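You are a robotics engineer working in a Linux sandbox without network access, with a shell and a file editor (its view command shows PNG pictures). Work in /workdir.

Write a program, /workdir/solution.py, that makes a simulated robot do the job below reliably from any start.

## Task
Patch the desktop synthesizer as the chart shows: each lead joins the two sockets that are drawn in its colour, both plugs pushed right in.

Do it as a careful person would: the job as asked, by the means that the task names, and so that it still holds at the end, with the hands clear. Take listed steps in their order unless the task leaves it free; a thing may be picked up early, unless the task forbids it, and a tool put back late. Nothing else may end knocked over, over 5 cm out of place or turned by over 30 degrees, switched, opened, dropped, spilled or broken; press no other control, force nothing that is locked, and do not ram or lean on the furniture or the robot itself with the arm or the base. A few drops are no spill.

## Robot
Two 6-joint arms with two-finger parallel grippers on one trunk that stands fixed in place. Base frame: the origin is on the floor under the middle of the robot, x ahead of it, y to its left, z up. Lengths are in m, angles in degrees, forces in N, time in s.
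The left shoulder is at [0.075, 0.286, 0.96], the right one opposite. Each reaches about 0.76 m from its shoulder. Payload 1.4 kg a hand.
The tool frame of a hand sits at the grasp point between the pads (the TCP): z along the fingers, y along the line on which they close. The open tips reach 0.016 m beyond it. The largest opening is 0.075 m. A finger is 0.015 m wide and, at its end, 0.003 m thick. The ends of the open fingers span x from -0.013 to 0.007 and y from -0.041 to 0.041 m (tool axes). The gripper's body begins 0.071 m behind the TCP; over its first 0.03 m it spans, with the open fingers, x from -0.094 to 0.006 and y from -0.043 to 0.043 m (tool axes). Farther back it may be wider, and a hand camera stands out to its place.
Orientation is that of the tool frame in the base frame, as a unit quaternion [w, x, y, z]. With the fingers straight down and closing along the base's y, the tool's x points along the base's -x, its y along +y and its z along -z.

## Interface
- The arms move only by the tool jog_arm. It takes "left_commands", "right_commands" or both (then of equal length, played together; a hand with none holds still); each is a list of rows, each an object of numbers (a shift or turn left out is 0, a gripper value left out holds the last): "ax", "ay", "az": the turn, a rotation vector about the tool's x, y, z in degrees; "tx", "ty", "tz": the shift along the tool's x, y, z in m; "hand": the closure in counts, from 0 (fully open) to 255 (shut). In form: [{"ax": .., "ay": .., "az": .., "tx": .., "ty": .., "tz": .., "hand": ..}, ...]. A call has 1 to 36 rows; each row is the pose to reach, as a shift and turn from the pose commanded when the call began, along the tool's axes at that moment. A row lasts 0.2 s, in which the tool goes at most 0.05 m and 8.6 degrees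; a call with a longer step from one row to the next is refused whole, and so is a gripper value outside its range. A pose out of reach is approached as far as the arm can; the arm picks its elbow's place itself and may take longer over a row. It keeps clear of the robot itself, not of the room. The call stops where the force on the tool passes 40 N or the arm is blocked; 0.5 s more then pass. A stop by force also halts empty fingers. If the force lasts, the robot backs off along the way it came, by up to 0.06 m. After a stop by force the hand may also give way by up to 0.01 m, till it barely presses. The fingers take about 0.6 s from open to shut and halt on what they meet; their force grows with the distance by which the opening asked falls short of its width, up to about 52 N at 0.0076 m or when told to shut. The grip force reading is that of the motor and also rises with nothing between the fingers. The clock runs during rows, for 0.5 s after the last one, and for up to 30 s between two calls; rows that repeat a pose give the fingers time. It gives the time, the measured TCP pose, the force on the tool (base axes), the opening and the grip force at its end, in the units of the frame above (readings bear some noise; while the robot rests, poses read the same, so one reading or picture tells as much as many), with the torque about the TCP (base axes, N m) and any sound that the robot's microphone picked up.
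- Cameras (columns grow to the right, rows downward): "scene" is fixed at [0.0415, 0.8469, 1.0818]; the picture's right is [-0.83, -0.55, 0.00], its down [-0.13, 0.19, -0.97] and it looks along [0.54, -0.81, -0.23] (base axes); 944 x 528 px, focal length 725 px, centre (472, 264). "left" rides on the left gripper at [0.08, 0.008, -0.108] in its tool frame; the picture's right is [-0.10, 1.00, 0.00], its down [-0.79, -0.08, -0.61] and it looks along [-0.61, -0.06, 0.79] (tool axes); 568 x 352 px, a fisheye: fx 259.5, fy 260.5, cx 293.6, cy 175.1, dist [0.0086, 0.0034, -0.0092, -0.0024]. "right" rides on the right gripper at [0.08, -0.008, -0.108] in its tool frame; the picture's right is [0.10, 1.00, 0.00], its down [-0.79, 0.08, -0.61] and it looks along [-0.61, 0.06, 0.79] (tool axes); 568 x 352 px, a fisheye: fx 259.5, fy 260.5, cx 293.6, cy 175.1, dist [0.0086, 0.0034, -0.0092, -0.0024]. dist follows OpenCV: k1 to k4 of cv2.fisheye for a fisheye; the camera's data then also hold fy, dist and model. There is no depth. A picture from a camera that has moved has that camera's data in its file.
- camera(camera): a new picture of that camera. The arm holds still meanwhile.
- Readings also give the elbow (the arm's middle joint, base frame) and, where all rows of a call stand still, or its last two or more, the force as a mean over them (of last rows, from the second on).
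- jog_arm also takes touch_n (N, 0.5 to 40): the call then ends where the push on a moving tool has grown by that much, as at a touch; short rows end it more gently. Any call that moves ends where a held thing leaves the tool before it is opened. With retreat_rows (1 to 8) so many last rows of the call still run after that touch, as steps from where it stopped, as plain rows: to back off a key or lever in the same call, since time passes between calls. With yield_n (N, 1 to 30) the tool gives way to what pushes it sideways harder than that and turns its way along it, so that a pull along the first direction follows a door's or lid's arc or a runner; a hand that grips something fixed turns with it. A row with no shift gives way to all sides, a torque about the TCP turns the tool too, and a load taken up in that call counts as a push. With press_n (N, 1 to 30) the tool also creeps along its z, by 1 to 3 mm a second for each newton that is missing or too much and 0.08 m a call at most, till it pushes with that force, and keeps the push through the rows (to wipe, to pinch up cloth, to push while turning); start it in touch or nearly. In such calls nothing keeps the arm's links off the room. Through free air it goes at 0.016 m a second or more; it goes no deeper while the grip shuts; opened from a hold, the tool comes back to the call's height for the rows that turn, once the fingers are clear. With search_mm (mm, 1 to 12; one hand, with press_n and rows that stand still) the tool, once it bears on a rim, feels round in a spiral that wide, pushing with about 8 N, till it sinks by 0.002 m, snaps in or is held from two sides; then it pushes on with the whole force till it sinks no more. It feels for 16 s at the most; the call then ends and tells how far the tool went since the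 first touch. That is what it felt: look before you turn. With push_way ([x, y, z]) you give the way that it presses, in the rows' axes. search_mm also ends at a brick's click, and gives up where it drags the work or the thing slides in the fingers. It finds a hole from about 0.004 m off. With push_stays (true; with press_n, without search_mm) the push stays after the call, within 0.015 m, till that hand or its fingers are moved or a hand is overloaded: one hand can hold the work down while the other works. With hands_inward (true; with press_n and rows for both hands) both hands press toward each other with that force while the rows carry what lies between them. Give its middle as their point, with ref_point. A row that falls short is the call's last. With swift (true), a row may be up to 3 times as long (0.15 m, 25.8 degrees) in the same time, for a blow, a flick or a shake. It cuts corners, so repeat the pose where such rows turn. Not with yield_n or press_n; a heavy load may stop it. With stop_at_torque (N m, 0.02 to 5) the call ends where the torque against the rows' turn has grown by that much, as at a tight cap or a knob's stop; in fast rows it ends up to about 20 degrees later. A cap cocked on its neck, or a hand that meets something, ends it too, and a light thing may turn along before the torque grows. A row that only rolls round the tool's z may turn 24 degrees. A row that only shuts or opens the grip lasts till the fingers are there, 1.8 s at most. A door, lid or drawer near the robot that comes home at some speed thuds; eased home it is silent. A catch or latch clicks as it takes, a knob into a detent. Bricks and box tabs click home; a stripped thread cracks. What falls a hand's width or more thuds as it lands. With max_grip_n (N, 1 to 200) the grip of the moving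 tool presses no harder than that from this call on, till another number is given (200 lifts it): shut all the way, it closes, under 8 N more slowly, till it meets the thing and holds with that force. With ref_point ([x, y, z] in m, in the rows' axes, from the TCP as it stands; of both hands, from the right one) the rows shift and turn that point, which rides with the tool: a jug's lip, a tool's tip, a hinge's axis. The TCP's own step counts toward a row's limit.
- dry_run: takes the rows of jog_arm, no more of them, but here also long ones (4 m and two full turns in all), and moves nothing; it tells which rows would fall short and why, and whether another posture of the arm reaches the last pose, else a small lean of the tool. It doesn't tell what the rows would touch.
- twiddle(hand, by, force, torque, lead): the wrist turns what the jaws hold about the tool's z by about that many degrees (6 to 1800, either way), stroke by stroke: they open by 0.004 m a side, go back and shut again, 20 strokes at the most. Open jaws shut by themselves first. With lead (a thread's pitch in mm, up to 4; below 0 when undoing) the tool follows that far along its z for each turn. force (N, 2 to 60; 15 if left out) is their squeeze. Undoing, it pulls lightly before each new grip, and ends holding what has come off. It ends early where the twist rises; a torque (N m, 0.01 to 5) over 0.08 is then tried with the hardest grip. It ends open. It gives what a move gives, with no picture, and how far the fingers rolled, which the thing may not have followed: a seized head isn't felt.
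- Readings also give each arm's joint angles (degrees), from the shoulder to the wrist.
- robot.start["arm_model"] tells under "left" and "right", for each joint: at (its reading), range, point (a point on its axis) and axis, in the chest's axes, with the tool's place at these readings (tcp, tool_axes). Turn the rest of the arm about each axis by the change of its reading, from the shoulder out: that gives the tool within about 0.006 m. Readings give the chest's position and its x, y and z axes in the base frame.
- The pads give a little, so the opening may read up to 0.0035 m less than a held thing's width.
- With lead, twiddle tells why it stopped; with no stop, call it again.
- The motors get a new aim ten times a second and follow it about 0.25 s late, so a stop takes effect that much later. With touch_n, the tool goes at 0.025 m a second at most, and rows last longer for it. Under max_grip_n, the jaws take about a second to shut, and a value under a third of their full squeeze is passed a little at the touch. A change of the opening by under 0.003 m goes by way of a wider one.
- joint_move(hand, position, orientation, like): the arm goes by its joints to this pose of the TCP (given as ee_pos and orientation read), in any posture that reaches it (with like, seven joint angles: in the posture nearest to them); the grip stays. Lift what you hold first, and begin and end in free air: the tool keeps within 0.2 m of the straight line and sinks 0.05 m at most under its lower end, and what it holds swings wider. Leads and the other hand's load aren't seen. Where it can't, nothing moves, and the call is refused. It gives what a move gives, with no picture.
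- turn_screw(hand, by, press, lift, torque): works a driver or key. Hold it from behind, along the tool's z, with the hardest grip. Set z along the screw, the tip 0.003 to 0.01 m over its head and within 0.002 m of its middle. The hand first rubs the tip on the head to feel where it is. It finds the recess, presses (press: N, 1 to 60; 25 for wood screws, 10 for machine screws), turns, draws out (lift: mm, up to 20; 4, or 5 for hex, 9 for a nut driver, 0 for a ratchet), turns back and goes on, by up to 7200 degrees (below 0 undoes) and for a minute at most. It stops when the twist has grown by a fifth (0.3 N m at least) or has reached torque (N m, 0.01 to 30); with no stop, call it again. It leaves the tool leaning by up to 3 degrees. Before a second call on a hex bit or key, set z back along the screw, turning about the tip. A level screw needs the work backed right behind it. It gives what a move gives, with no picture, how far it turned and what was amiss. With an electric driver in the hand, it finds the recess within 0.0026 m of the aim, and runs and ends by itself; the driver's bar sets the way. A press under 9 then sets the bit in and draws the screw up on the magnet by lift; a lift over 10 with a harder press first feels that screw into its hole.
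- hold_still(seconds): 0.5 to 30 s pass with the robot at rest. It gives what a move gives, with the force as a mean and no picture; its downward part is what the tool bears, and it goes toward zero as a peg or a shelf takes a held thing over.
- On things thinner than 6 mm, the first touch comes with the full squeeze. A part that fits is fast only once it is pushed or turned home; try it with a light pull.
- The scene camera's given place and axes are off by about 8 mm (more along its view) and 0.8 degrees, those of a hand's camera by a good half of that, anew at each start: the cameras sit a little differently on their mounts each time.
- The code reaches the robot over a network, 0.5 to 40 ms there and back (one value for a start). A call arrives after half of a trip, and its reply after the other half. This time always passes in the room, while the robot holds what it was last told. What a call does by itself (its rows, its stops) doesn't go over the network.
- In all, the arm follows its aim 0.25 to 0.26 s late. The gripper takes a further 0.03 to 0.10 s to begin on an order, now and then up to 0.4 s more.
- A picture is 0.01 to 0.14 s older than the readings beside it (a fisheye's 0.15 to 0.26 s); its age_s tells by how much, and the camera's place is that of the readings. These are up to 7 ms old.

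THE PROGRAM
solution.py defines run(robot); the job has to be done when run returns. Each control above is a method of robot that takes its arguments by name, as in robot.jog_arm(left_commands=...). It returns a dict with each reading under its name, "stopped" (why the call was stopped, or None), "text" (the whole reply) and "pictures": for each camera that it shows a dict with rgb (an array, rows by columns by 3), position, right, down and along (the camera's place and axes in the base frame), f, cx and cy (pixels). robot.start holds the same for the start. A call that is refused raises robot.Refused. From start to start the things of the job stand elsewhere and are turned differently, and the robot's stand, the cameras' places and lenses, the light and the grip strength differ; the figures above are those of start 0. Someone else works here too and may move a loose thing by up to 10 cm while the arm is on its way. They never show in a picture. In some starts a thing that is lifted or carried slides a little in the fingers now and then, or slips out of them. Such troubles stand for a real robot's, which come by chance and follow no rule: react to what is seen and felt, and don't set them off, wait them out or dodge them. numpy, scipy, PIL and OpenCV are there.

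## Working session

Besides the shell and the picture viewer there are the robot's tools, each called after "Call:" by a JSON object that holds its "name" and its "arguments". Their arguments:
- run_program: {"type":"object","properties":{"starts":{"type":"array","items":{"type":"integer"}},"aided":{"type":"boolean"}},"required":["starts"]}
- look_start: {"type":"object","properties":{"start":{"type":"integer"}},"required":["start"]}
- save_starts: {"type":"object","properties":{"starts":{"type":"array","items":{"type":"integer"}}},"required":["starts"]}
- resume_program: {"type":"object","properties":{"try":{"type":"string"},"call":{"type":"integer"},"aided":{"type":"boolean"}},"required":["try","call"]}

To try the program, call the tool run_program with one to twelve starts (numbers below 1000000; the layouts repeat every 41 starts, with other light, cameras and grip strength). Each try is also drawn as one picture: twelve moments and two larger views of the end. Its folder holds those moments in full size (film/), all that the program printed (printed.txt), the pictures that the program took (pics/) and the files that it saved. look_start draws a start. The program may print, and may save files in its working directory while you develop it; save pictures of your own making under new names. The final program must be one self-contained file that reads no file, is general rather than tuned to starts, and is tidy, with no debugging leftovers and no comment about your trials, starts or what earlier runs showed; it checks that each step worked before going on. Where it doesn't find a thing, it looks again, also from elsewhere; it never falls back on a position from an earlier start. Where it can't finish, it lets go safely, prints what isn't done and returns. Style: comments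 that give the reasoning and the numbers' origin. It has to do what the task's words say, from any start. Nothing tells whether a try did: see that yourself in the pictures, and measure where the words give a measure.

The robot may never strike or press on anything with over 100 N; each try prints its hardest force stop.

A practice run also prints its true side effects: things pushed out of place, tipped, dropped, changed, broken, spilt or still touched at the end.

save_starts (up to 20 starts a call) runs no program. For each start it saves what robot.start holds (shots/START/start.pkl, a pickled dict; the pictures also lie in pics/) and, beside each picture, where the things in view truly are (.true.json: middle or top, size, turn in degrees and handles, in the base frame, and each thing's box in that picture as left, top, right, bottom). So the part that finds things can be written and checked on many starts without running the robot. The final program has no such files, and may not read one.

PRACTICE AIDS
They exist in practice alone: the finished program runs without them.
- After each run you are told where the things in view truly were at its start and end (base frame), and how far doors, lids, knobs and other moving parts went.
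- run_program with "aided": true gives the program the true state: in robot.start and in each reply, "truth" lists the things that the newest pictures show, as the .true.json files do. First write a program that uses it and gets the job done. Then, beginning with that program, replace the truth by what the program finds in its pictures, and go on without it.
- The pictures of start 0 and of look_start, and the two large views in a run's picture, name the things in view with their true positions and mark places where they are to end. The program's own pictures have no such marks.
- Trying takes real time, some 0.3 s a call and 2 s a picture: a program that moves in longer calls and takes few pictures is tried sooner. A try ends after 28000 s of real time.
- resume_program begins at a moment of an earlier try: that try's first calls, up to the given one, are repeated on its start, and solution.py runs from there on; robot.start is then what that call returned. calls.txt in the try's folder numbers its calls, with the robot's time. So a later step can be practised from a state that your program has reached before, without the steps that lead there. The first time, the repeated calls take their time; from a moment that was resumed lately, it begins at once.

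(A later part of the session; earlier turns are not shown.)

```bash
cd /workdir; cat src/f_job.py
```

```text
# ---------------------------------------------------------------- the job

NARROW = 0.022       # opening round a plug: its neighbours may lie only 25 mm beside it
PIVOT = np.array([-0.007, 0.0, 0.009])      # in a light grip a plug turns about this point of the pads
# Where it then sits once it has been brushed upright against a cheek.
UPRIGHT = np.array([-0.002, 0.0, 0.021, 27 * DEG, 0.0])
SPREAD = np.array([0.004, 0.001, 0.005, 8 * DEG, 2.5 * DEG])
TABLE_MIDDLE = np.array([0.58, 0.2, 0.78])      # the panel is sought within 0.35 m of this
NEAR_YAWS = np.arange(-32, 33, 4) * DEG
STAND = (0.2, 0.83)      # x and z of the front edge of the robot's stand, with 3 cm to spare
# Corners of the fingers (slightly open), of the gripper's body and of the camera, tool frame.
HAND = np.array([(x, s * y, z) for back, y, z in ((-0.008, 0.014, 0.015), (-0.028, 0.022, -0.005), (-0.038, 0.028, -0.015),
                                                  (-0.048, 0.033, -0.025), (-0.094, 0.05, -0.071))
                 for x in (back, back / 2, 0.007) for s in (-1, 0, 1)] + [(0.09, 0, -0.09)])
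FINGERTIPS = np.array([(x, s * 0.0085, 0.016) for x in (-0.008, 0.007) for s in (-1, 1)])      # shut on a plug


def outermost(sockets):
    """The socket nearest to a cheek; of two in a column the rear one, which the other would hide."""
    return max(sockets, key=lambda k: (abs(SOCKETS[k][0]), -k))


def upward(R):
    """The steepest way up that keeps a thing in the middle between the open fingers."""
    return unit(UP - R[2, 1] * R[:, 1])


class Job:
    """The leads lie flat, the sockets face up, and only the left arm reaches all of them. So
    the right arm hands far leads over by way of the table, and the left arm tips each plug up
    between its fingers, against a cheek of the case, before it inserts it."""

    def __init__(self, robot):
        self.robot = robot
        self.left, self.right = Arm(robot, "left"), Arm(robot, "right")
        self.panel, self.chart = Panel(TABLE_MIDDLE, -90 * DEG), None      # until they are found
        self.seated = {}                            # socket: colour of the plug in it
        self.seen = {colour: [] for colour in HUES}     # loose plugs as last seen
        self.expected = {colour: [] for colour in HUES}     # and where they were last left
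        self.landed, self.missed = [], []           # of the lead in work: landings tried, grips that failed
        self.pin, self.visited = None, set()        # the last plug that was at a socket; all such sockets
        self.parked = set()

    # -- moving about

    def route(self, arm, p, R):
        """The poses on the way to one in free air, over the top of the plugs and their loops."""
        self.make_room(arm)
        p0, R0 = arm.pose()
        if np.linalg.norm(flat(p - p0)) < 0.04 and np.linalg.norm(turn_of(R @ R0.T)) < 30 * DEG:
            return [(p, R)]
        near_case = self.panel.gap(np.linspace(p0, p, 12)).min() < 0.1
        level = self.panel.table + (0.15 if near_case else 0.07)
        return self.above(arm, p0, R0, level) + self.above(arm, p, R, level) + [(p, R)]

    def travel(self, arm, p, R, opening=None):
        arm.move(*self.route(arm, p, R), opening=opening)

    def above(self, arm, p, R, level):
        """The pose raised to that level, as a list that is empty if it needs no raising. Where
        the wrist cannot keep its attitude so high, the fingers lean outward."""
        if p[2] >= level:
            return []
        outward = np.cross(-UP, unit(flat(p - arm.points[0])))
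        for z in np.linspace(level, p[2], 5):
            for lean in np.array([0, 10, 20, 30, 45]) * DEG:
                pose = np.r_[p[:2], z], turn(outward * lean) @ R
                if arm.joints_for(*pose) is not None:
                    return [pose]
        return []

    def make_room(self, arm):
        """Parks the other arm on its own side, high above the table."""
        other = self.right if arm is self.left else self.left
        if other not in self.parked:
            self.park(other)
        self.parked.discard(arm)

    def park(self, arm):
        side = np.sign(arm.points[0][1])
        p = np.array([0.30, 0.42 * side, self.panel.table + 0.28])
        rise = self.above(arm, *arm.pose(), self.panel.table + 0.2)
        arm.move(*rise, (p, hand_frame(azimuth(arm.points[0] - p), 15 * DEG)))
        self.parked.add(arm)

    # -- looking

    def view_pose(self, arm, target, distance, swivel=0.0, lean=10 * DEG):
        """A pose from which the camera has the target just above the fingers, or None."""
        for more in np.arange(0, 61, 10) * DEG:
            R = hand_frame(azimuth(arm.points[0] - target) + swivel, lean + more)
            eye = target - R @ [-np.sin(22 * DEG), 0, np.cos(22 * DEG)] * distance
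            p = eye - R @ arm.mount[1]
            if eye[0] > 0.19 and arm.joints_for(p, R) is not None:     # clear of the robot's stand
                return p, R
        return None

    def follow_panel(self):
        """Asks the fixed camera whether the synthesizer has been moved, and follows it if so.
        Returns whether that camera could tell."""
        scene = View(self.robot.camera(camera="scene")["pictures"]["scene"])
        share = track_panel(scene, self.panel, np.diag([1 * DEG] * 3 + [0.005] * 3) ** 2, (5, 4, 2.5))[2]
        note("   scene share", share)
        if share is not None and share > 0.5:
            return True
        return self.move_panel(find_panel(scene, self.panel.centre, 0.14, self.panel.yaw + NEAR_YAWS), 0.005)

    def move_panel(self, seen, error):
        """Takes over a new place of the panel, unless it is within the error of the view."""
        if seen is not None and np.abs(seen.world(SOCKETS) - self.panel.world(SOCKETS))[:, :2].max() > error:
            note("panel moved", seen.centre - self.panel.centre)
            self.panel = Panel(np.r_[seen.centre[:2], self.panel.centre[2]], seen.yaw)
        return seen is not None

    def look(self, arm):
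        """A picture, calibrated on the panel if that shows. If it is not where it should be,
        either it was moved or the arm is in a posture that the calibration has not met yet."""
        view = arm.picture()
        view.on_panel = arm.register(view, self.panel)
        if view.on_panel is False:
            certain = self.follow_panel()
            seen = find_panel(view, self.panel.centre, 0.07 if certain else 0.14, self.panel.yaw + NEAR_YAWS)
            if seen is not None:
                if not certain:
                    self.move_panel(seen, 0.02)
                # A corner of the panel tells too little to change the calibration for good.
                arm.doubt(lasting=view.shows(seen.world(EDGE_POINTS)).mean() > 0.4)
                view.on_panel = arm.register(view, self.panel, seen)
        return view

    def look_holding(self, colour):
        """A look with a plug in the left hand, which checks the hold and the hand's place."""
        panel, view = self.panel, self.look(self.left)
        self.check_hold(self.left, colour)
        if view.on_panel is False and self.panel is panel:
            raise Trouble("the panel is not where it should be")
        return view

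    def sockets_of(self, colour):
        return [k for k, c in self.seated.items() if c == colour]

    def note_plugs(self, view, colour):
        found = find_plugs(view, self.panel, colour, self.sockets_of(colour), self.seen[colour])
        if found:
            self.seen[colour] = found
        return found

    def overview(self, arm, target):
        """Looks at a part of the table and notes what lies there."""
        pose = self.view_pose(arm, np.r_[target[:2], self.panel.table], 0.28, lean=-12 * DEG)
        if pose is None:
            return None
        self.travel(arm, *pose, opening=OPEN)
        view = self.look(arm)
        self.map.update(view, self.panel)
        return view

    def search(self, colour):
        """Looks over the table until a loose plug of this colour shows that a hand can grip:
        first where one is expected, then round the case, then among the leads."""
        self.seen[colour], found = [], []
        round_case = [self.panel.world([x, y, 0]) for x, y in ((0, -0.13), (-0.2, -0.06), (0.2, -0.06), (0, 0.03))]
        if self.sockets_of(colour):
            sights = [(self.left, target) for target in self.expected[colour] + round_case]
        else:
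            leads = [np.array([x, y, 0]) for x, y in ((0.3, -0.15), (0.32, 0.0), (0.32, -0.33), (0.55, -0.15))]
            sights = [(self.left if t[1] > 0.05 else self.right, t) for t in self.expected[colour] + leads + round_case]
        for arm, target in sights:
            view = self.overview(arm, target)
            found = found if view is None else self.note_plugs(view, colour)
            if any(self.can_grip(*grip, 0.012, 10 * DEG) for grip in self.grips(colour, found)):
                return

    def recalibrate(self, arm, view):
        """Calibrates on a view in which the panel may lie centimetres off."""
        seen = find_panel(view, self.panel.centre, 0.068, self.panel.yaw + np.arange(-9, 10, 3) * DEG,
                          np.arange(-0.04, 0.041, 0.01))
        return seen is not None and arm.register(view, self.panel, seen)

    def calibrate(self, arm, sights):
        """Views of the panel from several sides: (place on it, distance, swivel, lean)."""
        views = []
        for place, distance, swivel, lean in sights:
            pose = self.view_pose(arm, self.panel.world([*place, 0]), distance, swivel * DEG, lean * DEG)
            if pose is None:
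                continue
            self.travel(arm, *pose, opening=OPEN)
            view = arm.picture()
            if (views and arm.register(view, self.panel)) or self.recalibrate(arm, view):
                views.append(view)
        if len(views) < 2:
            raise Trouble("the %s camera does not find the panel" % arm.name)
        arm.register_fingers(views)
        arm.white = table_white(views, self.panel)
        for view in views:
            view.white = arm.white
            self.map.update(view, self.panel)

    def wide_views(self, targets):
        """Pictures for as long as more are asked for: by the fixed camera, by the same with the
        arms out of its way, then by the left hand, aimed at these targets."""
        yield View(self.robot.start["pictures"]["scene"])
        for arm in (self.left, self.right):
            self.park(arm)
        yield View(self.robot.camera(camera="scene")["pictures"]["scene"])
        for target in targets:
            pose = self.view_pose(self.left, target, 0.33)
            if pose is not None:
                self.travel(self.left, *pose, opening=OPEN)
                yield self.left.picture()

    def locate_panel(self):
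        for view in self.wide_views(TABLE_MIDDLE + [(-0.07, y, 0) for y in (0.05, 0.2, -0.1)]):
            panel = find_panel(view, TABLE_MIDDLE, 0.35, np.arange(-150, -29, 5) * DEG)
            if panel:
                return panel
        raise Trouble("the synthesizer is not found")

    def study_chart(self):
        for view in self.wide_views(self.panel.world([(x, 0.3, 0.12) for x in (0, -0.06, 0.06)])):
            if view.white is None:
                view.white = table_white([view], self.panel)
            chart = read_chart(view, self.panel)
            if chart:
                return chart
        raise Trouble("the chart cannot be read")

    def survey(self):
        """Finds the panel, calibrates both arms on it, reads the chart and notes the plugs."""
        self.panel = self.locate_panel()
        self.map = TableMap(self.panel)
        self.calibrate(self.left, [((0.03, -0.04), 0.28, 0, 15), ((0.12, -0.05), 0.25, 55, 20),
                                   ((0.15, -0.11), 0.23, 0, 5), ((-0.1, -0.06), 0.25, -55, 20),
                                   ((0, -0.07), 0.21, 0, 25)])
        self.chart = self.study_chart()
        note("chart:", self.chart)
        self.calibrate(self.right, [((0.11, -0.04), 0.30, 0, 20), ((0.14, -0.06), 0.26, -45, 15),
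                                    ((0.14, -0.03), 0.26, 40, 15), ((0.16, -0.08), 0.22, 0, 10)])
        view = self.overview(self.right, np.array([0.3, -0.15]))
        for colour in HUES if view else ():
            self.note_plugs(view, colour)
            note(colour, [(p.centre.round(3), round(azimuth(p.axis) / DEG), round(p.score, 2)) for p in self.seen[colour]])

    # -- picking up and putting down

    def hand_is_clear(self, p, R):
        """Whether the gripper at this pose keeps off the case and the plugs that stand in it."""
        points = p + HAND @ R.T
        height = points[:, 2] - self.panel.centre[2]
        if ((self.panel.gap(points) < 0.006) & (height < 0.004)).any():
            return False
        return not any(((np.linalg.norm(flat(points - self.panel.world(SOCKETS[k])), axis=1) < 0.018)
                        & (height < 0.045)).any() for k in self.seated)

    def grasp_poses(self, arm, plug, facing=1):
        """The poses that grip a lying plug, its pin toward the camera (facing 1) or away, with the
        fingertips on the table. The pads take the very end of the body, which then stays between
        them when the plug is tipped up. Beside the case, the hand may roll away from it."""
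        rear, front, dip = plug.centre + REAR * plug.axis, plug.centre + FRONT * plug.axis, -plug.axis[2]
        ground = plug.centre[2] - RADIUS - max(FRONT * dip, TIP * dip - 0.004)
        x = -0.006 if facing > 0 else 0.012
        rolls = (0, 12, -12, 22, -22) if self.panel.gap(plug.centre) < 0.06 else (0,)
        for roll, lean in itertools.product(rolls, (0, -8, 8, -16, 16, -24, 24)):
            R = turn(plug.axis * roll * DEG) @ hand_frame(azimuth(plug.axis * facing), lean * DEG)
            z = (rear[2] - ground + (FINGERTIPS @ R[2]).min() - R[2, 0] * x) / R[2, 2]
            p = rear - R @ [x, 0, z]
            if (p[0] > 0.2 and self.hand_is_clear(p + UP * 0.004, R)
                    and not self.panel.hides(front, p + R @ arm.mount[1] + UP * 0.008)
                    and all(arm.joints_for(p + UP * h, R, 4 * DEG) is not None for h in (0, 0.06))):
                yield p, R

    def can_grip(self, arm, plug, facing=1, off=0.0, turned=0.0):
        """Whether the arm could grip the plug even if it lay so much nearer, farther or turned."""
        outward = unit(flat(plug.centre - arm.points[0]))
        for far, angle in {(0, 0), (off, 0), (-min(off, 0.015), 0), (0, turned), (0, -turned)}:
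            other = Plug(plug.centre + outward * far, turn(UP * angle) @ plug.axis, 1)
            if next(self.grasp_poses(arm, other, facing), None) is None:
                return False
        return True

    def grasp_pose(self, arm, plug, facing=1, spare=0.002):
        """The first of them that the robot allows, with some room to spare toward its stand."""
        for p, R in self.grasp_poses(arm, plug, facing):
< truncated lines 286-417 >
...grip is None:
                break
            arm, plug, facing = grip
            self.missed.append(grip)        # until it has worked
            self.pick(arm, colour, plug, facing)
            self.missed = []
            leans = arm.pose()[1][2, 2] > -np.cos(11 * DEG) and not attempt and not self.sockets_of(colour)
            if arm is self.left and facing == 1 and not leans:
                return True
            self.lay_loose(arm, colour, facing, -0.001)
        return False

    def put_down(self, arm, colour):
        """Lets go of whatever the hand may still hold, be it only the cable: at a socket or near
        the table at once, else on a free place. The plug may stand upright in the fingers, so
        they stop 25 mm higher than for one that lies."""
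        if arm is self.left and self.pin and self.pin.may_be_in():
            return self.back_off()
        p, R = arm.pose()
        if not arm.holds_plug() and p[2] < self.panel.table + 0.06:
            arm.grip(max(arm.opening, NARROW))
        arm.move(*self.above(arm, p, R, p[2] + 0.04), step=0.015)
        if arm.opening > 0.015:
            return
        if not self.sockets_of(colour):
            return self.lay_loose(arm, colour, 1, 0.025)
        for laid in self.landings(colour, self.sockets_of(colour)[0]):
            pose = self.grasp_pose(arm, laid)
            if pose:
                self.expected[colour] = [laid.centre]
                self.travel(arm, pose[0] + UP * 0.05, pose[1])
                arm.move((pose[0] + UP * 0.025, pose[1]), free=False)
                arm.grip(NARROW)
                arm.move((pose[0] + UP * 0.08, pose[1]))
                return

    # -- tipping up and inserting

    def tip_up(self, colour, side):
        """Turns the held plug from across the fingers to nearly along them. The grip is eased,
        the pin's tip is set against the left (side -1) or right (1) cheek, and the hand rolls
        over it until the fingers meet the cheek too. That stop fixes the plug's angle."""
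        arm, panel = self.left, self.panel
        # A lead that is plugged in pulls on the plug's rear, which leaves it less upright.
        last = 0 if self.sockets_of(colour) else 5

        def poses(tilt):
            """The pivot's way: so many mm beside and above the cheek's top edge, and the hand's
            lean. A cheek that is far off is reached with the fingers tilted along it."""
            for out, up, lean in ((52, 50, 22), (52, 5, 22), (46, -10, 22), (34, -12, 22), (28, -8, 20),
                                  (21, -6, 14), (15, -7, 6), (13, -8, last), (26, 0, 5), (45, 25, 12),
                                  (45, 50, 22)):
                R = hand_frame(panel.yaw + (side > 0) * np.pi + side * 8 * DEG, lean * DEG)
                R = turn(panel.R[:, 0] * tilt) @ R
                yield panel.world([side * (CASE[0] + out * 1e-3), -0.058, up * 1e-3]) - R @ PIVOT, R

        for tilt in np.arange(0, 41, 5) * DEG:
            way = list(poses(tilt))
            if all(arm.joints_for(p + 0.02 * panel.R[:, 1], R) is not None for p, R in way):
                break
        note("   tilt", round(tilt / DEG))
        self.expected[colour] = [way[0][0]] + self.expected[colour][:1]
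        for pose in way[:2]:
            self.travel(arm, *pose)
            self.look_holding(colour)
            if self.panel is not panel:
                return self.tip_up(colour, side)
        arm.move(way[2])
        arm.grip(0, 5)
        # The turn takes 3 N across the pin; twice that keeps its tip from sliding up the cheek.
        J = arm.jacobian(FINGERTIP)
        push, down = np.array([panel.R[:, 0] * -side, -UP]) @ J[:3] / STIFFNESS
        lift, sag = np.linalg.solve(J, np.r_[UP, 0, 0, 0]), 0.0
        for (p, R), forces in zip(way[3:8], ((2, 0), (4, 0), (5.5, 0), (7, 2), (7, 4))):
            goal = arm.reach(p, R) + np.dot(forces, [push, down]) + sag * lift
            arm.play([*np.linspace(arm.aim, goal, 4)[1:], goal], pressing=True)
            now = arm.pose()
            sag += 0.8 * (p + R @ PIVOT - now[0] - now[1] @ PIVOT)[2]
        arm.grip(0)
        self.check_hold(arm, colour)
        views = []
        for poses in (way[8:10], way[10:]):
            arm.move(*poses, step=0.015)
            views.append(self.look(arm))
        held, match = find_held_plug(views, UPRIGHT, SPREAD)
        if match < 0.22 or held[3] > 46 * DEG:
            raise Trouble("the %s plug has not turned upright" % colour)
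        return held

    def socket_pose(self, k, held, height, attitude):
        """The hand's pose that has the plug's tip at this height over socket k. The attitude is
        how far the hand turns about the upright plug, and how far both then lean."""
        R = hand_frame(self.panel.yaw - np.pi / 2 + attitude[0], held[3])
        R = turn(np.cross(R @ held_axis(held), -UP)) @ R @ turn([0, -attitude[1], 0])
        return self.panel.world(SOCKETS[k] + UP * height) - R @ held_tip(held), R

    def attitude_for(self, k, held):
        """The hand's attitude at socket k. Near the robot the camera has to go aside, since even
        the command that makes the push must keep off the stand, if possible with 2 cm and 4 degrees
        to spare. Far out, the wrist may not bend enough to hold the plug quite upright."""
        arm = self.left
        wishes = ((7, 1, 0), (4, 1, 0), (4, 0.5, 0), (4, 0, 0), (4, 0, 4), (4, 0, 8))
        for (margin, spare, lean), swivel in itertools.product(wishes, (0, 20, -20, 40, -40, 60, -60, 80, -80)):
            attitude = swivel * DEG, lean * DEG
            p, R = self.socket_pose(k, held, -PIN, attitude)
            q = arm.joints_for(p, R, margin * DEG)
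            if q is not None and arm.joints_for(*self.socket_pose(k, held, 0.06, attitude)) is not None:
                J = arm.jacobian(held_tip(held), q)
                q = q + np.linalg.solve(J, spare * np.r_[-0.02, 0, 0, -4 * DEG * R[:, 1]])
                push = -UP * 1.15 * PUSH @ J[:3] / STIFFNESS
                if arm.allows(*self.route(arm, p, R), then=[q + push / 2, q + push]):
                    return attitude
        raise Trouble("socket %d is out of reach" % k)

    def landings(self, colour, k):
        """Where the lead's other plug may come to lie, best first: on free table, as far from
        socket k as the cable allows, with no standing plug in the cable's way, and where the left
        hand can take it even if it lands somewhat off. Its pin points more to the front than
        away from the socket, since the cable is paid out from there. Beside the case the cable
        may catch on a corner, and a place that has been tried before is likely to fail again."""
        panel, room = self.panel, self.map.room(self.panel, colour)
        socket, others = panel.world(SOCKETS[k]), panel.world(SOCKETS[[j for j in self.seated if j != k]])
        front, places = panel.yaw - np.pi / 2, []
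        for a in np.arange(-96, 97, 6) * DEG:
            way = heading(front + a)
            centre = np.r_[(socket + 0.185 * way)[:2], panel.table + RADIUS]
            lane = socket + way * np.linspace(0.03, 0.12, 10)[:, None]
            clear = np.linalg.norm(flat(lane[:, None] - others), axis=-1).min(initial=0.05)
            tried = sum(np.linalg.norm(centre - before) < 0.06 for before in self.landed)
            worth = (min(room(centre[None])[0], panel.gap(centre) - 0.03, 0.07) + 0.5 * clear
                     - 0.01 * a ** 2 - 0.02 * tried)
            places.append(Plug(centre, heading(front + 0.4 * a), worth))
        for laid in sorted(places, key=lambda plug: -plug.score):
            if self.can_grip(self.left, laid, 1, 0.05, 20 * DEG):
                yield laid

    def insert(self, colour, k, held, attitude):
        """Seats the held plug. One that does not snap in is drawn out and set in anew."""
        arm = self.left
        self.expected[colour] = self.expected[colour][-1:] + [self.panel.world(SOCKETS[k])]
        for _ in range(4):
            panel, views = self.panel, []
            for height in (0.055, 0.03):
                self.travel(arm, *self.socket_pose(k, held, height, attitude))
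                views.append(self.look_holding(colour))
            if self.panel is panel:
                # It may have slid in the fingers on the way.
                held, match = find_held_plug(views, held, SPREAD * [0.8, 1, 0.8, 0.3, 1])
                if match < 0.27:
                    raise Trouble("the %s plug has turned in the fingers" % colour)
                arm.move(self.socket_pose(k, held, 0.025, attitude))
                self.pin, arm.heard = Pin(arm, panel, k, held), ""
                self.visited.add(k)
                self.pin.measure()
                self.pin.find_hole()
                if self.seat(colour):
                    return
                held = self.pin.held()
            attitude = self.attitude_for(k, held)
        raise Trouble("the %s plug does not hold in socket %d" % (colour, k))

    def seat(self, colour):
        """Pushes the plug home and lets go of it, or draws it out if it does not snap in."""
        if not self.pin.push_home():
            self.pin.draw_out()
            return False
        self.seated[self.pin.k] = colour
        self.back_off()
        return True

    def back_off(self):
        """Lets go of a standing plug and draws the fingers back, away from its cable."""
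        arm = self.left
        arm.grip(NARROW)
        p, R = arm.pose()
        arm.move((p - R[:, 2] * 0.03 + UP * 0.015, R), (p - R[:, 2] * 0.06 + UP * 0.05, R), step=0.015, free=False)
        self.look(arm)

    def grip_standing(self, colour, k):
        """Takes hold of the plug in socket k; returns whether one stands there."""
        arm, views = self.left, []
        attitude = self.attitude_for(k, UPRIGHT)
        for back, up in ((0.06, 0.05), (0.03, 0.012), (0.012, 0), (0, 0)):
            p, R = self.socket_pose(k, UPRIGHT, -PIN, attitude)
            self.travel(arm, p - R[:, 2] * back + UP * up, R, opening=NARROW)
            views.append(self.look(arm))
            if len(views) == 2 and not any(stands_in(view, self.panel, k, colour) for view in views):
                return False
        arm.grip(0)
        self.look(arm)
        p, R = arm.pose()
        x, _, z = (self.panel.world(SOCKETS[k] + UP * FRONT) - p) @ R
        self.pin = Pin(arm, self.panel, k, np.array([x, 0, z, np.arctan2(-R[2, 0], -R[2, 2]), 0]))
        self.check_hold(arm, colour)
        return True

    def unplug(self, colour, k):
        """Takes a seated plug out again; returns how it then sits in the fingers."""
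        stands = self.grip_standing(colour, k)
        del self.seated[k]
        if not stands:
            raise Trouble("the %s plug has come out of socket %d" % (colour, k))
        self.pin.draw_out()
        self.missed = []
        return self.pin.held()

    def plug_in(self, colour):
        """Seats one more plug of this lead. The socket nearer to a cheek comes first, since the
        second plug has to reach that cheek. If it lies where no hand can take it, the first one
        comes out again and the lead is laid anew; every other time, it is begun afresh."""
        fixed = self.sockets_of(colour)
        k = outermost([k for k in self.chart[colour] if k not in fixed])
        if k in self.visited and self.grip_standing(colour, k):      # an attempt has left it there
            if self.seat(colour):
                return
            held = self.pin.held()
        elif self.take(colour):
            held = self.tip_up(colour, np.sign(SOCKETS[fixed[0]][0]) if fixed else 1)
        elif fixed:
            k = fixed.pop()
            held = self.unplug(colour, k)
            if len(self.landed) % 2 == 0:
                return self.empty_hands(colour)
        else:
            raise Trouble("no %s plug found that can be gripped" % colour)
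        attitude = self.attitude_for(k, held)
        if not fixed:
            landings = (laid.centre for laid in self.landings(colour, k))
            goal = self.socket_pose(k, held, 0.055, attitude)
            self.landed.append(self.lay(self.left, colour, 0.25, 0.08, landings, goal))
        self.insert(colour, k, held, attitude)

    def patch(self, colour):
        """Works on one lead until both its plugs are seated, or for ten attempts."""
        self.landed, self.missed = [], []
        for _ in range(10):
            if len(self.sockets_of(colour)) == 2:
                return
            try:
                self.plug_in(colour)
            except Trouble:
                self.empty_hands(colour)

    def empty_hands(self, colour):
        for arm in (self.left, self.right):
            if arm not in self.parked:
                for _ in range(3):
                    with contextlib.suppress(Trouble):
                        self.put_down(arm, colour)
                        break
                arm.grip(max(arm.opening, NARROW))
        self.seen[colour] = []

    def inspect(self):
        """Looks along the panel from three sides, and forgets the plugs that stand there no more."""
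        arm, views = self.left, []
        for x, swivel in ((-0.08, -20), (0.0, 0), (0.08, 20)):
            pose = self.view_pose(arm, self.panel.world([x, -0.02, 0.01]), 0.25, swivel * DEG, 25 * DEG)
            if pose is not None:
                self.travel(arm, *pose, opening=OPEN)
                views.append(self.look(arm))
        self.seated = {k: colour for k, colour in self.seated.items()
                       if any(stands_in(view, self.panel, k, colour) for view in views)}
        note("   inspect", self.seated)

    def run(self):
        self.survey()

        def turn_of_lead(colour):
            """The left half first, and each half from the middle outward: then no plug stands
            between a lead's first socket and its cheek."""
            k = outermost(self.chart[colour])
            return SOCKETS[k][0] > 0, abs(SOCKETS[k][0]), k

        for _ in range(3):
            for colour in sorted(self.chart, key=turn_of_lead):
                self.patch(colour)
            with contextlib.suppress(Trouble):
                self.inspect()
                if not self.undone():
                    return

    def undone(self):
        return [colour for colour in HUES if len(self.sockets_of(colour)) < 2]

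    def clear_hands(self):
        for arm in (self.left, self.right):
            if arm not in self.parked:
                with contextlib.suppress(Trouble):
                    arm.grip(max(arm.opening, NARROW))
                    self.park(arm)


def run(robot):
    job = Job(robot)
    try:
        job.run()
    except Trouble as why:
        print("Stopped:", why)
    job.clear_hands()
    if job.undone():
        print("Not done: these leads are not patched:", ", ".join(job.undone()))
    else:
        print("Done: all five leads are patched as the chart shows.")
```

```bash
cd /workdir; sed -n 280,425p src/f_job.py
```

```text
                return False
        return True

    def grasp_pose(self, arm, plug, facing=1, spare=0.002):
        """The first of them that the robot allows, with some room to spare toward its stand."""
        for p, R in self.grasp_poses(arm, plug, facing):
            if arm.allows(*self.route(arm, p + UP * 0.03, R), (p - [spare, 0, 0.007 + spare], R)):
                return p, R
        return None

    def approach_pose(self, arm, pose, plug, height):
        """The grasp pose raised; near the robot it leans back till the stand hides nothing."""
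        rise = upward(pose[1]) * height
        for back in np.arange(0, 25, 6) * DEG:
            w = turn(pose[1][:, 1] * back)
            p, R = plug.centre + w @ (pose[0] - plug.centre) + rise, w @ pose[1]
            if meet_level(plug.centre - [0.02, 0, 0], p + R @ arm.mount[1], STAND[1])[0] > STAND[0]:
                break
        return (p, R) if arm.joints_for(p, R) is not None else (pose[0] + rise, pose[1])

    def pick(self, arm, colour, plug, facing=1):
        """Closes in on a lying plug, looking at each height, and lifts it."""
        heights, looks = [0.06, 0.025, 0.008], 0
        while heights:
            self.expected[colour] = [plug.centre]
            pose = self.grasp_pose(arm, plug, facing)
            if pose is None or looks > 8:
                raise Trouble("the %s plug cannot be gripped as it lies" % colour)
            self.travel(arm, *self.approach_pose(arm, pose, plug, heights[0]), opening=NARROW)
            found = self.note_plugs(self.look(arm), colour)
            looks += 1
            if not found:
                raise Trouble("the %s plug is no longer where it was" % colour)
            before, plug = plug, min(found, key=lambda f: np.linalg.norm(f.centre - plug.centre))
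            moved = np.linalg.norm(flat(plug.centre - before.centre))
            if moved > 0.015 or plug.axis @ before.axis < np.cos(20 * DEG):
                heights = [0.025, 0.008] if moved < 0.03 else [0.06, 0.025, 0.008]
            else:
                heights.pop(0)
        pose = self.grasp_pose(arm, plug, facing)
        if pose is None:
            raise Trouble("the %s plug cannot be gripped as it lies" % colour)
        # The soft arm is sent 5 mm too deep, so that the fingertips surely reach the table.
        p, R = pose
        arm.move((p - upward(R) * 0.0055, R), step=0.01, free=False)
        arm.grip(0)
        self.seen[colour] = []
        arm.move((p + upward(R) * 0.04, R))
        self.check_hold(arm, colour)

    def check_hold(self, arm, colour):
        if not arm.holds_plug():
            raise Trouble("the %s hand does not hold the %s plug" % (arm.name, colour))

    def lay(self, arm, colour, hang, behind, landings, goal):
        """Lifts the lead until its other plug hangs free, sets that down at the first of the
        landings that the robot allows, and pays the cable out on the way to the goal pose.
        The free plug hangs `hang` below the hand, and `behind` it as seen from the camera.
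        Returns the landing."""
        table = self.panel.table
        p, R = arm.pose()
        # Straight up from close by, the wrist would meet the robot's shoulder, and the lead would
        # hang beside the table's edge.
        p[0] = np.clip(p[0] + 0.05, 0.35, max(p[0], 0.45))
        # From 0.39 m up, the free plug also clears the loops of the leads that are plugged in.
        for landing, level in ((at, h) for at in itertools.islice(landings, 25) for h in (0.39, hang + 0.05)):
            over = np.r_[landing[:2], table] + unit(flat(goal[1][:, 0])) * behind
            between = np.r_[(0.45 * over + 0.55 * goal[0])[:2], goal[0][2]]
            rise, top = self.above(arm, p, R, table + level), self.above(arm, over, goal[1], table + level)
            down = (self.above(arm, over, goal[1], table + hang - 0.005)
                    + self.above(arm, between, goal[1], table + 0.6 * hang) + [goal])
            if top and arm.allows(*rise, *top, *down):
                break
        else:
            raise Trouble("no way to lay the %s lead" % colour)
        self.expected[colour] = [landing]
        arm.move(*rise, step=0.02)
        arm.move(*top, step=0.015)
        self.robot.hold_still(seconds=2)        # till it has ceased to swing
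        arm.move(*down, step=0.015)
        return landing

    def free_place(self, arm, colour, facing):
        """Where this arm can lay a plug so that the left hand can take it: (plug, pose). Once it
        is let go, the cable's twist turns it by up to 45 degrees, so there has to be room."""
        spots = self.map.points[::3, ::3].reshape(-1, 3)
        ground, room = self.map.room(self.panel)(spots), self.map.room(self.panel, colour)(spots)
        far = np.linalg.norm(flat(spots - self.left.points[0]), axis=1)
        worth = (np.minimum(ground, 0.08) + np.minimum(room, 0.045) + np.minimum(self.panel.gap(spots), 0.13) / 2
                 - 0.4 * np.maximum(far - 0.42, 0) - 0.6 * np.maximum(0.33 - spots[:, 0], 0) - 0.1 * np.abs(spots[:, 1]))
        spots = [spots[i] for i in np.argsort(-worth)[:400] if ground[i] > 0.04 and room[i] > 0.015]
        for (off, turned), spot, way in itertools.product(((0.04, 45), (0.02, 20)), spots, (180, 150, -150)):
            laid = Plug(spot + UP * RADIUS, heading(way * DEG), 1)
            if self.can_grip(arm, laid, facing, 0.015) and self.can_grip(self.left, laid, 1, off, turned * DEG):
                return laid, next(self.grasp_poses(arm, laid, facing))
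        raise Trouble("no free place for the %s lead" % colour)

    def lay_loose(self, arm, colour, facing, drop):
        """Lays the held lead out on the free table, and lets go of its plug `drop` above that."""
        laid, (p, R) = self.free_place(arm, colour, facing)
        ways = np.array([heading(azimuth(-laid.axis) + a) for a in np.arange(-70, 71, 10) * DEG])
        lanes = laid.centre + ways[:, None] * np.linspace(0.08, 0.28, 6)[:, None]
        ground, room = self.map.room(self.panel)(lanes).min(1), self.map.room(self.panel, colour)(lanes).mean(1)
        worth = 3 * np.minimum(ground, 0.06) + np.minimum(room, 0.04) - 0.03 * ways @ laid.axis
        self.lay(arm, colour, 0.335, 0.05, laid.centre + 0.22 * ways[np.argsort(-worth)], (p + UP * 0.035, R))
        arm.move((p + UP * drop, R), step=0.01, free=False)
        arm.grip(NARROW)
        arm.move((p + UP * 0.07, R))
        self.seen[colour], self.expected[colour] = [laid], [laid.centre]

    def grips(self, colour, plugs):
        """The ways to take one of these plugs, best first: (arm, plug, facing). A lead that is
        plugged in at one end cannot be handed over, and no way is tried more than twice."""
        def misses(grip):
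            return sum(grip[::2] == old[::2] and np.linalg.norm(grip[1].centre - old[1].centre) < 0.04
                       for old in self.missed)

        ways = [(self.left, 1)] + [(self.right, 1), (self.left, -1), (self.right, -1)] * (not self.sockets_of(colour))
        grips = [(arm, plug, facing) for arm, facing in ways for plug in plugs]
        return [grip for grip in sorted(grips, key=misses) if misses(grip) < 2]

    def choose_grip(self, colour):
        """The best grip that leaves room for what a closer look may show, after a search if need
        be. Failing that, any grip that seems just possible."""
        for search, off in ((False, 0.012), (True, 0.012), (False, 0)):
            if search:
                self.search(colour)
            for grip in self.grips(colour, self.seen[colour]):
                if self.can_grip(*grip, off, 10 * DEG * (off > 0)) and self.grasp_pose(*grip, 0.002 + off / 2):
                    return grip
        return None

    def take(self, colour):
        """Gets a loose plug of this colour into the left hand, the pin toward the camera. One that
        the hand has to lean for sits badly for tipping up, so it is first moved to a better place."""
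        for attempt in range(4):
            grip = self.choose_grip(colour)
            if grip is None:
                break
            arm, plug, facing = grip
            self.missed.append(grip)        # until it has worked
            self.pick(arm, colour, plug, facing)
            self.missed = []
            leans = arm.pose()[1][2, 2] > -np.cos(11 * DEG) and not attempt and not self.sockets_of(colour)
            if arm is self.left and facing == 1 and not leans:
                return True
```

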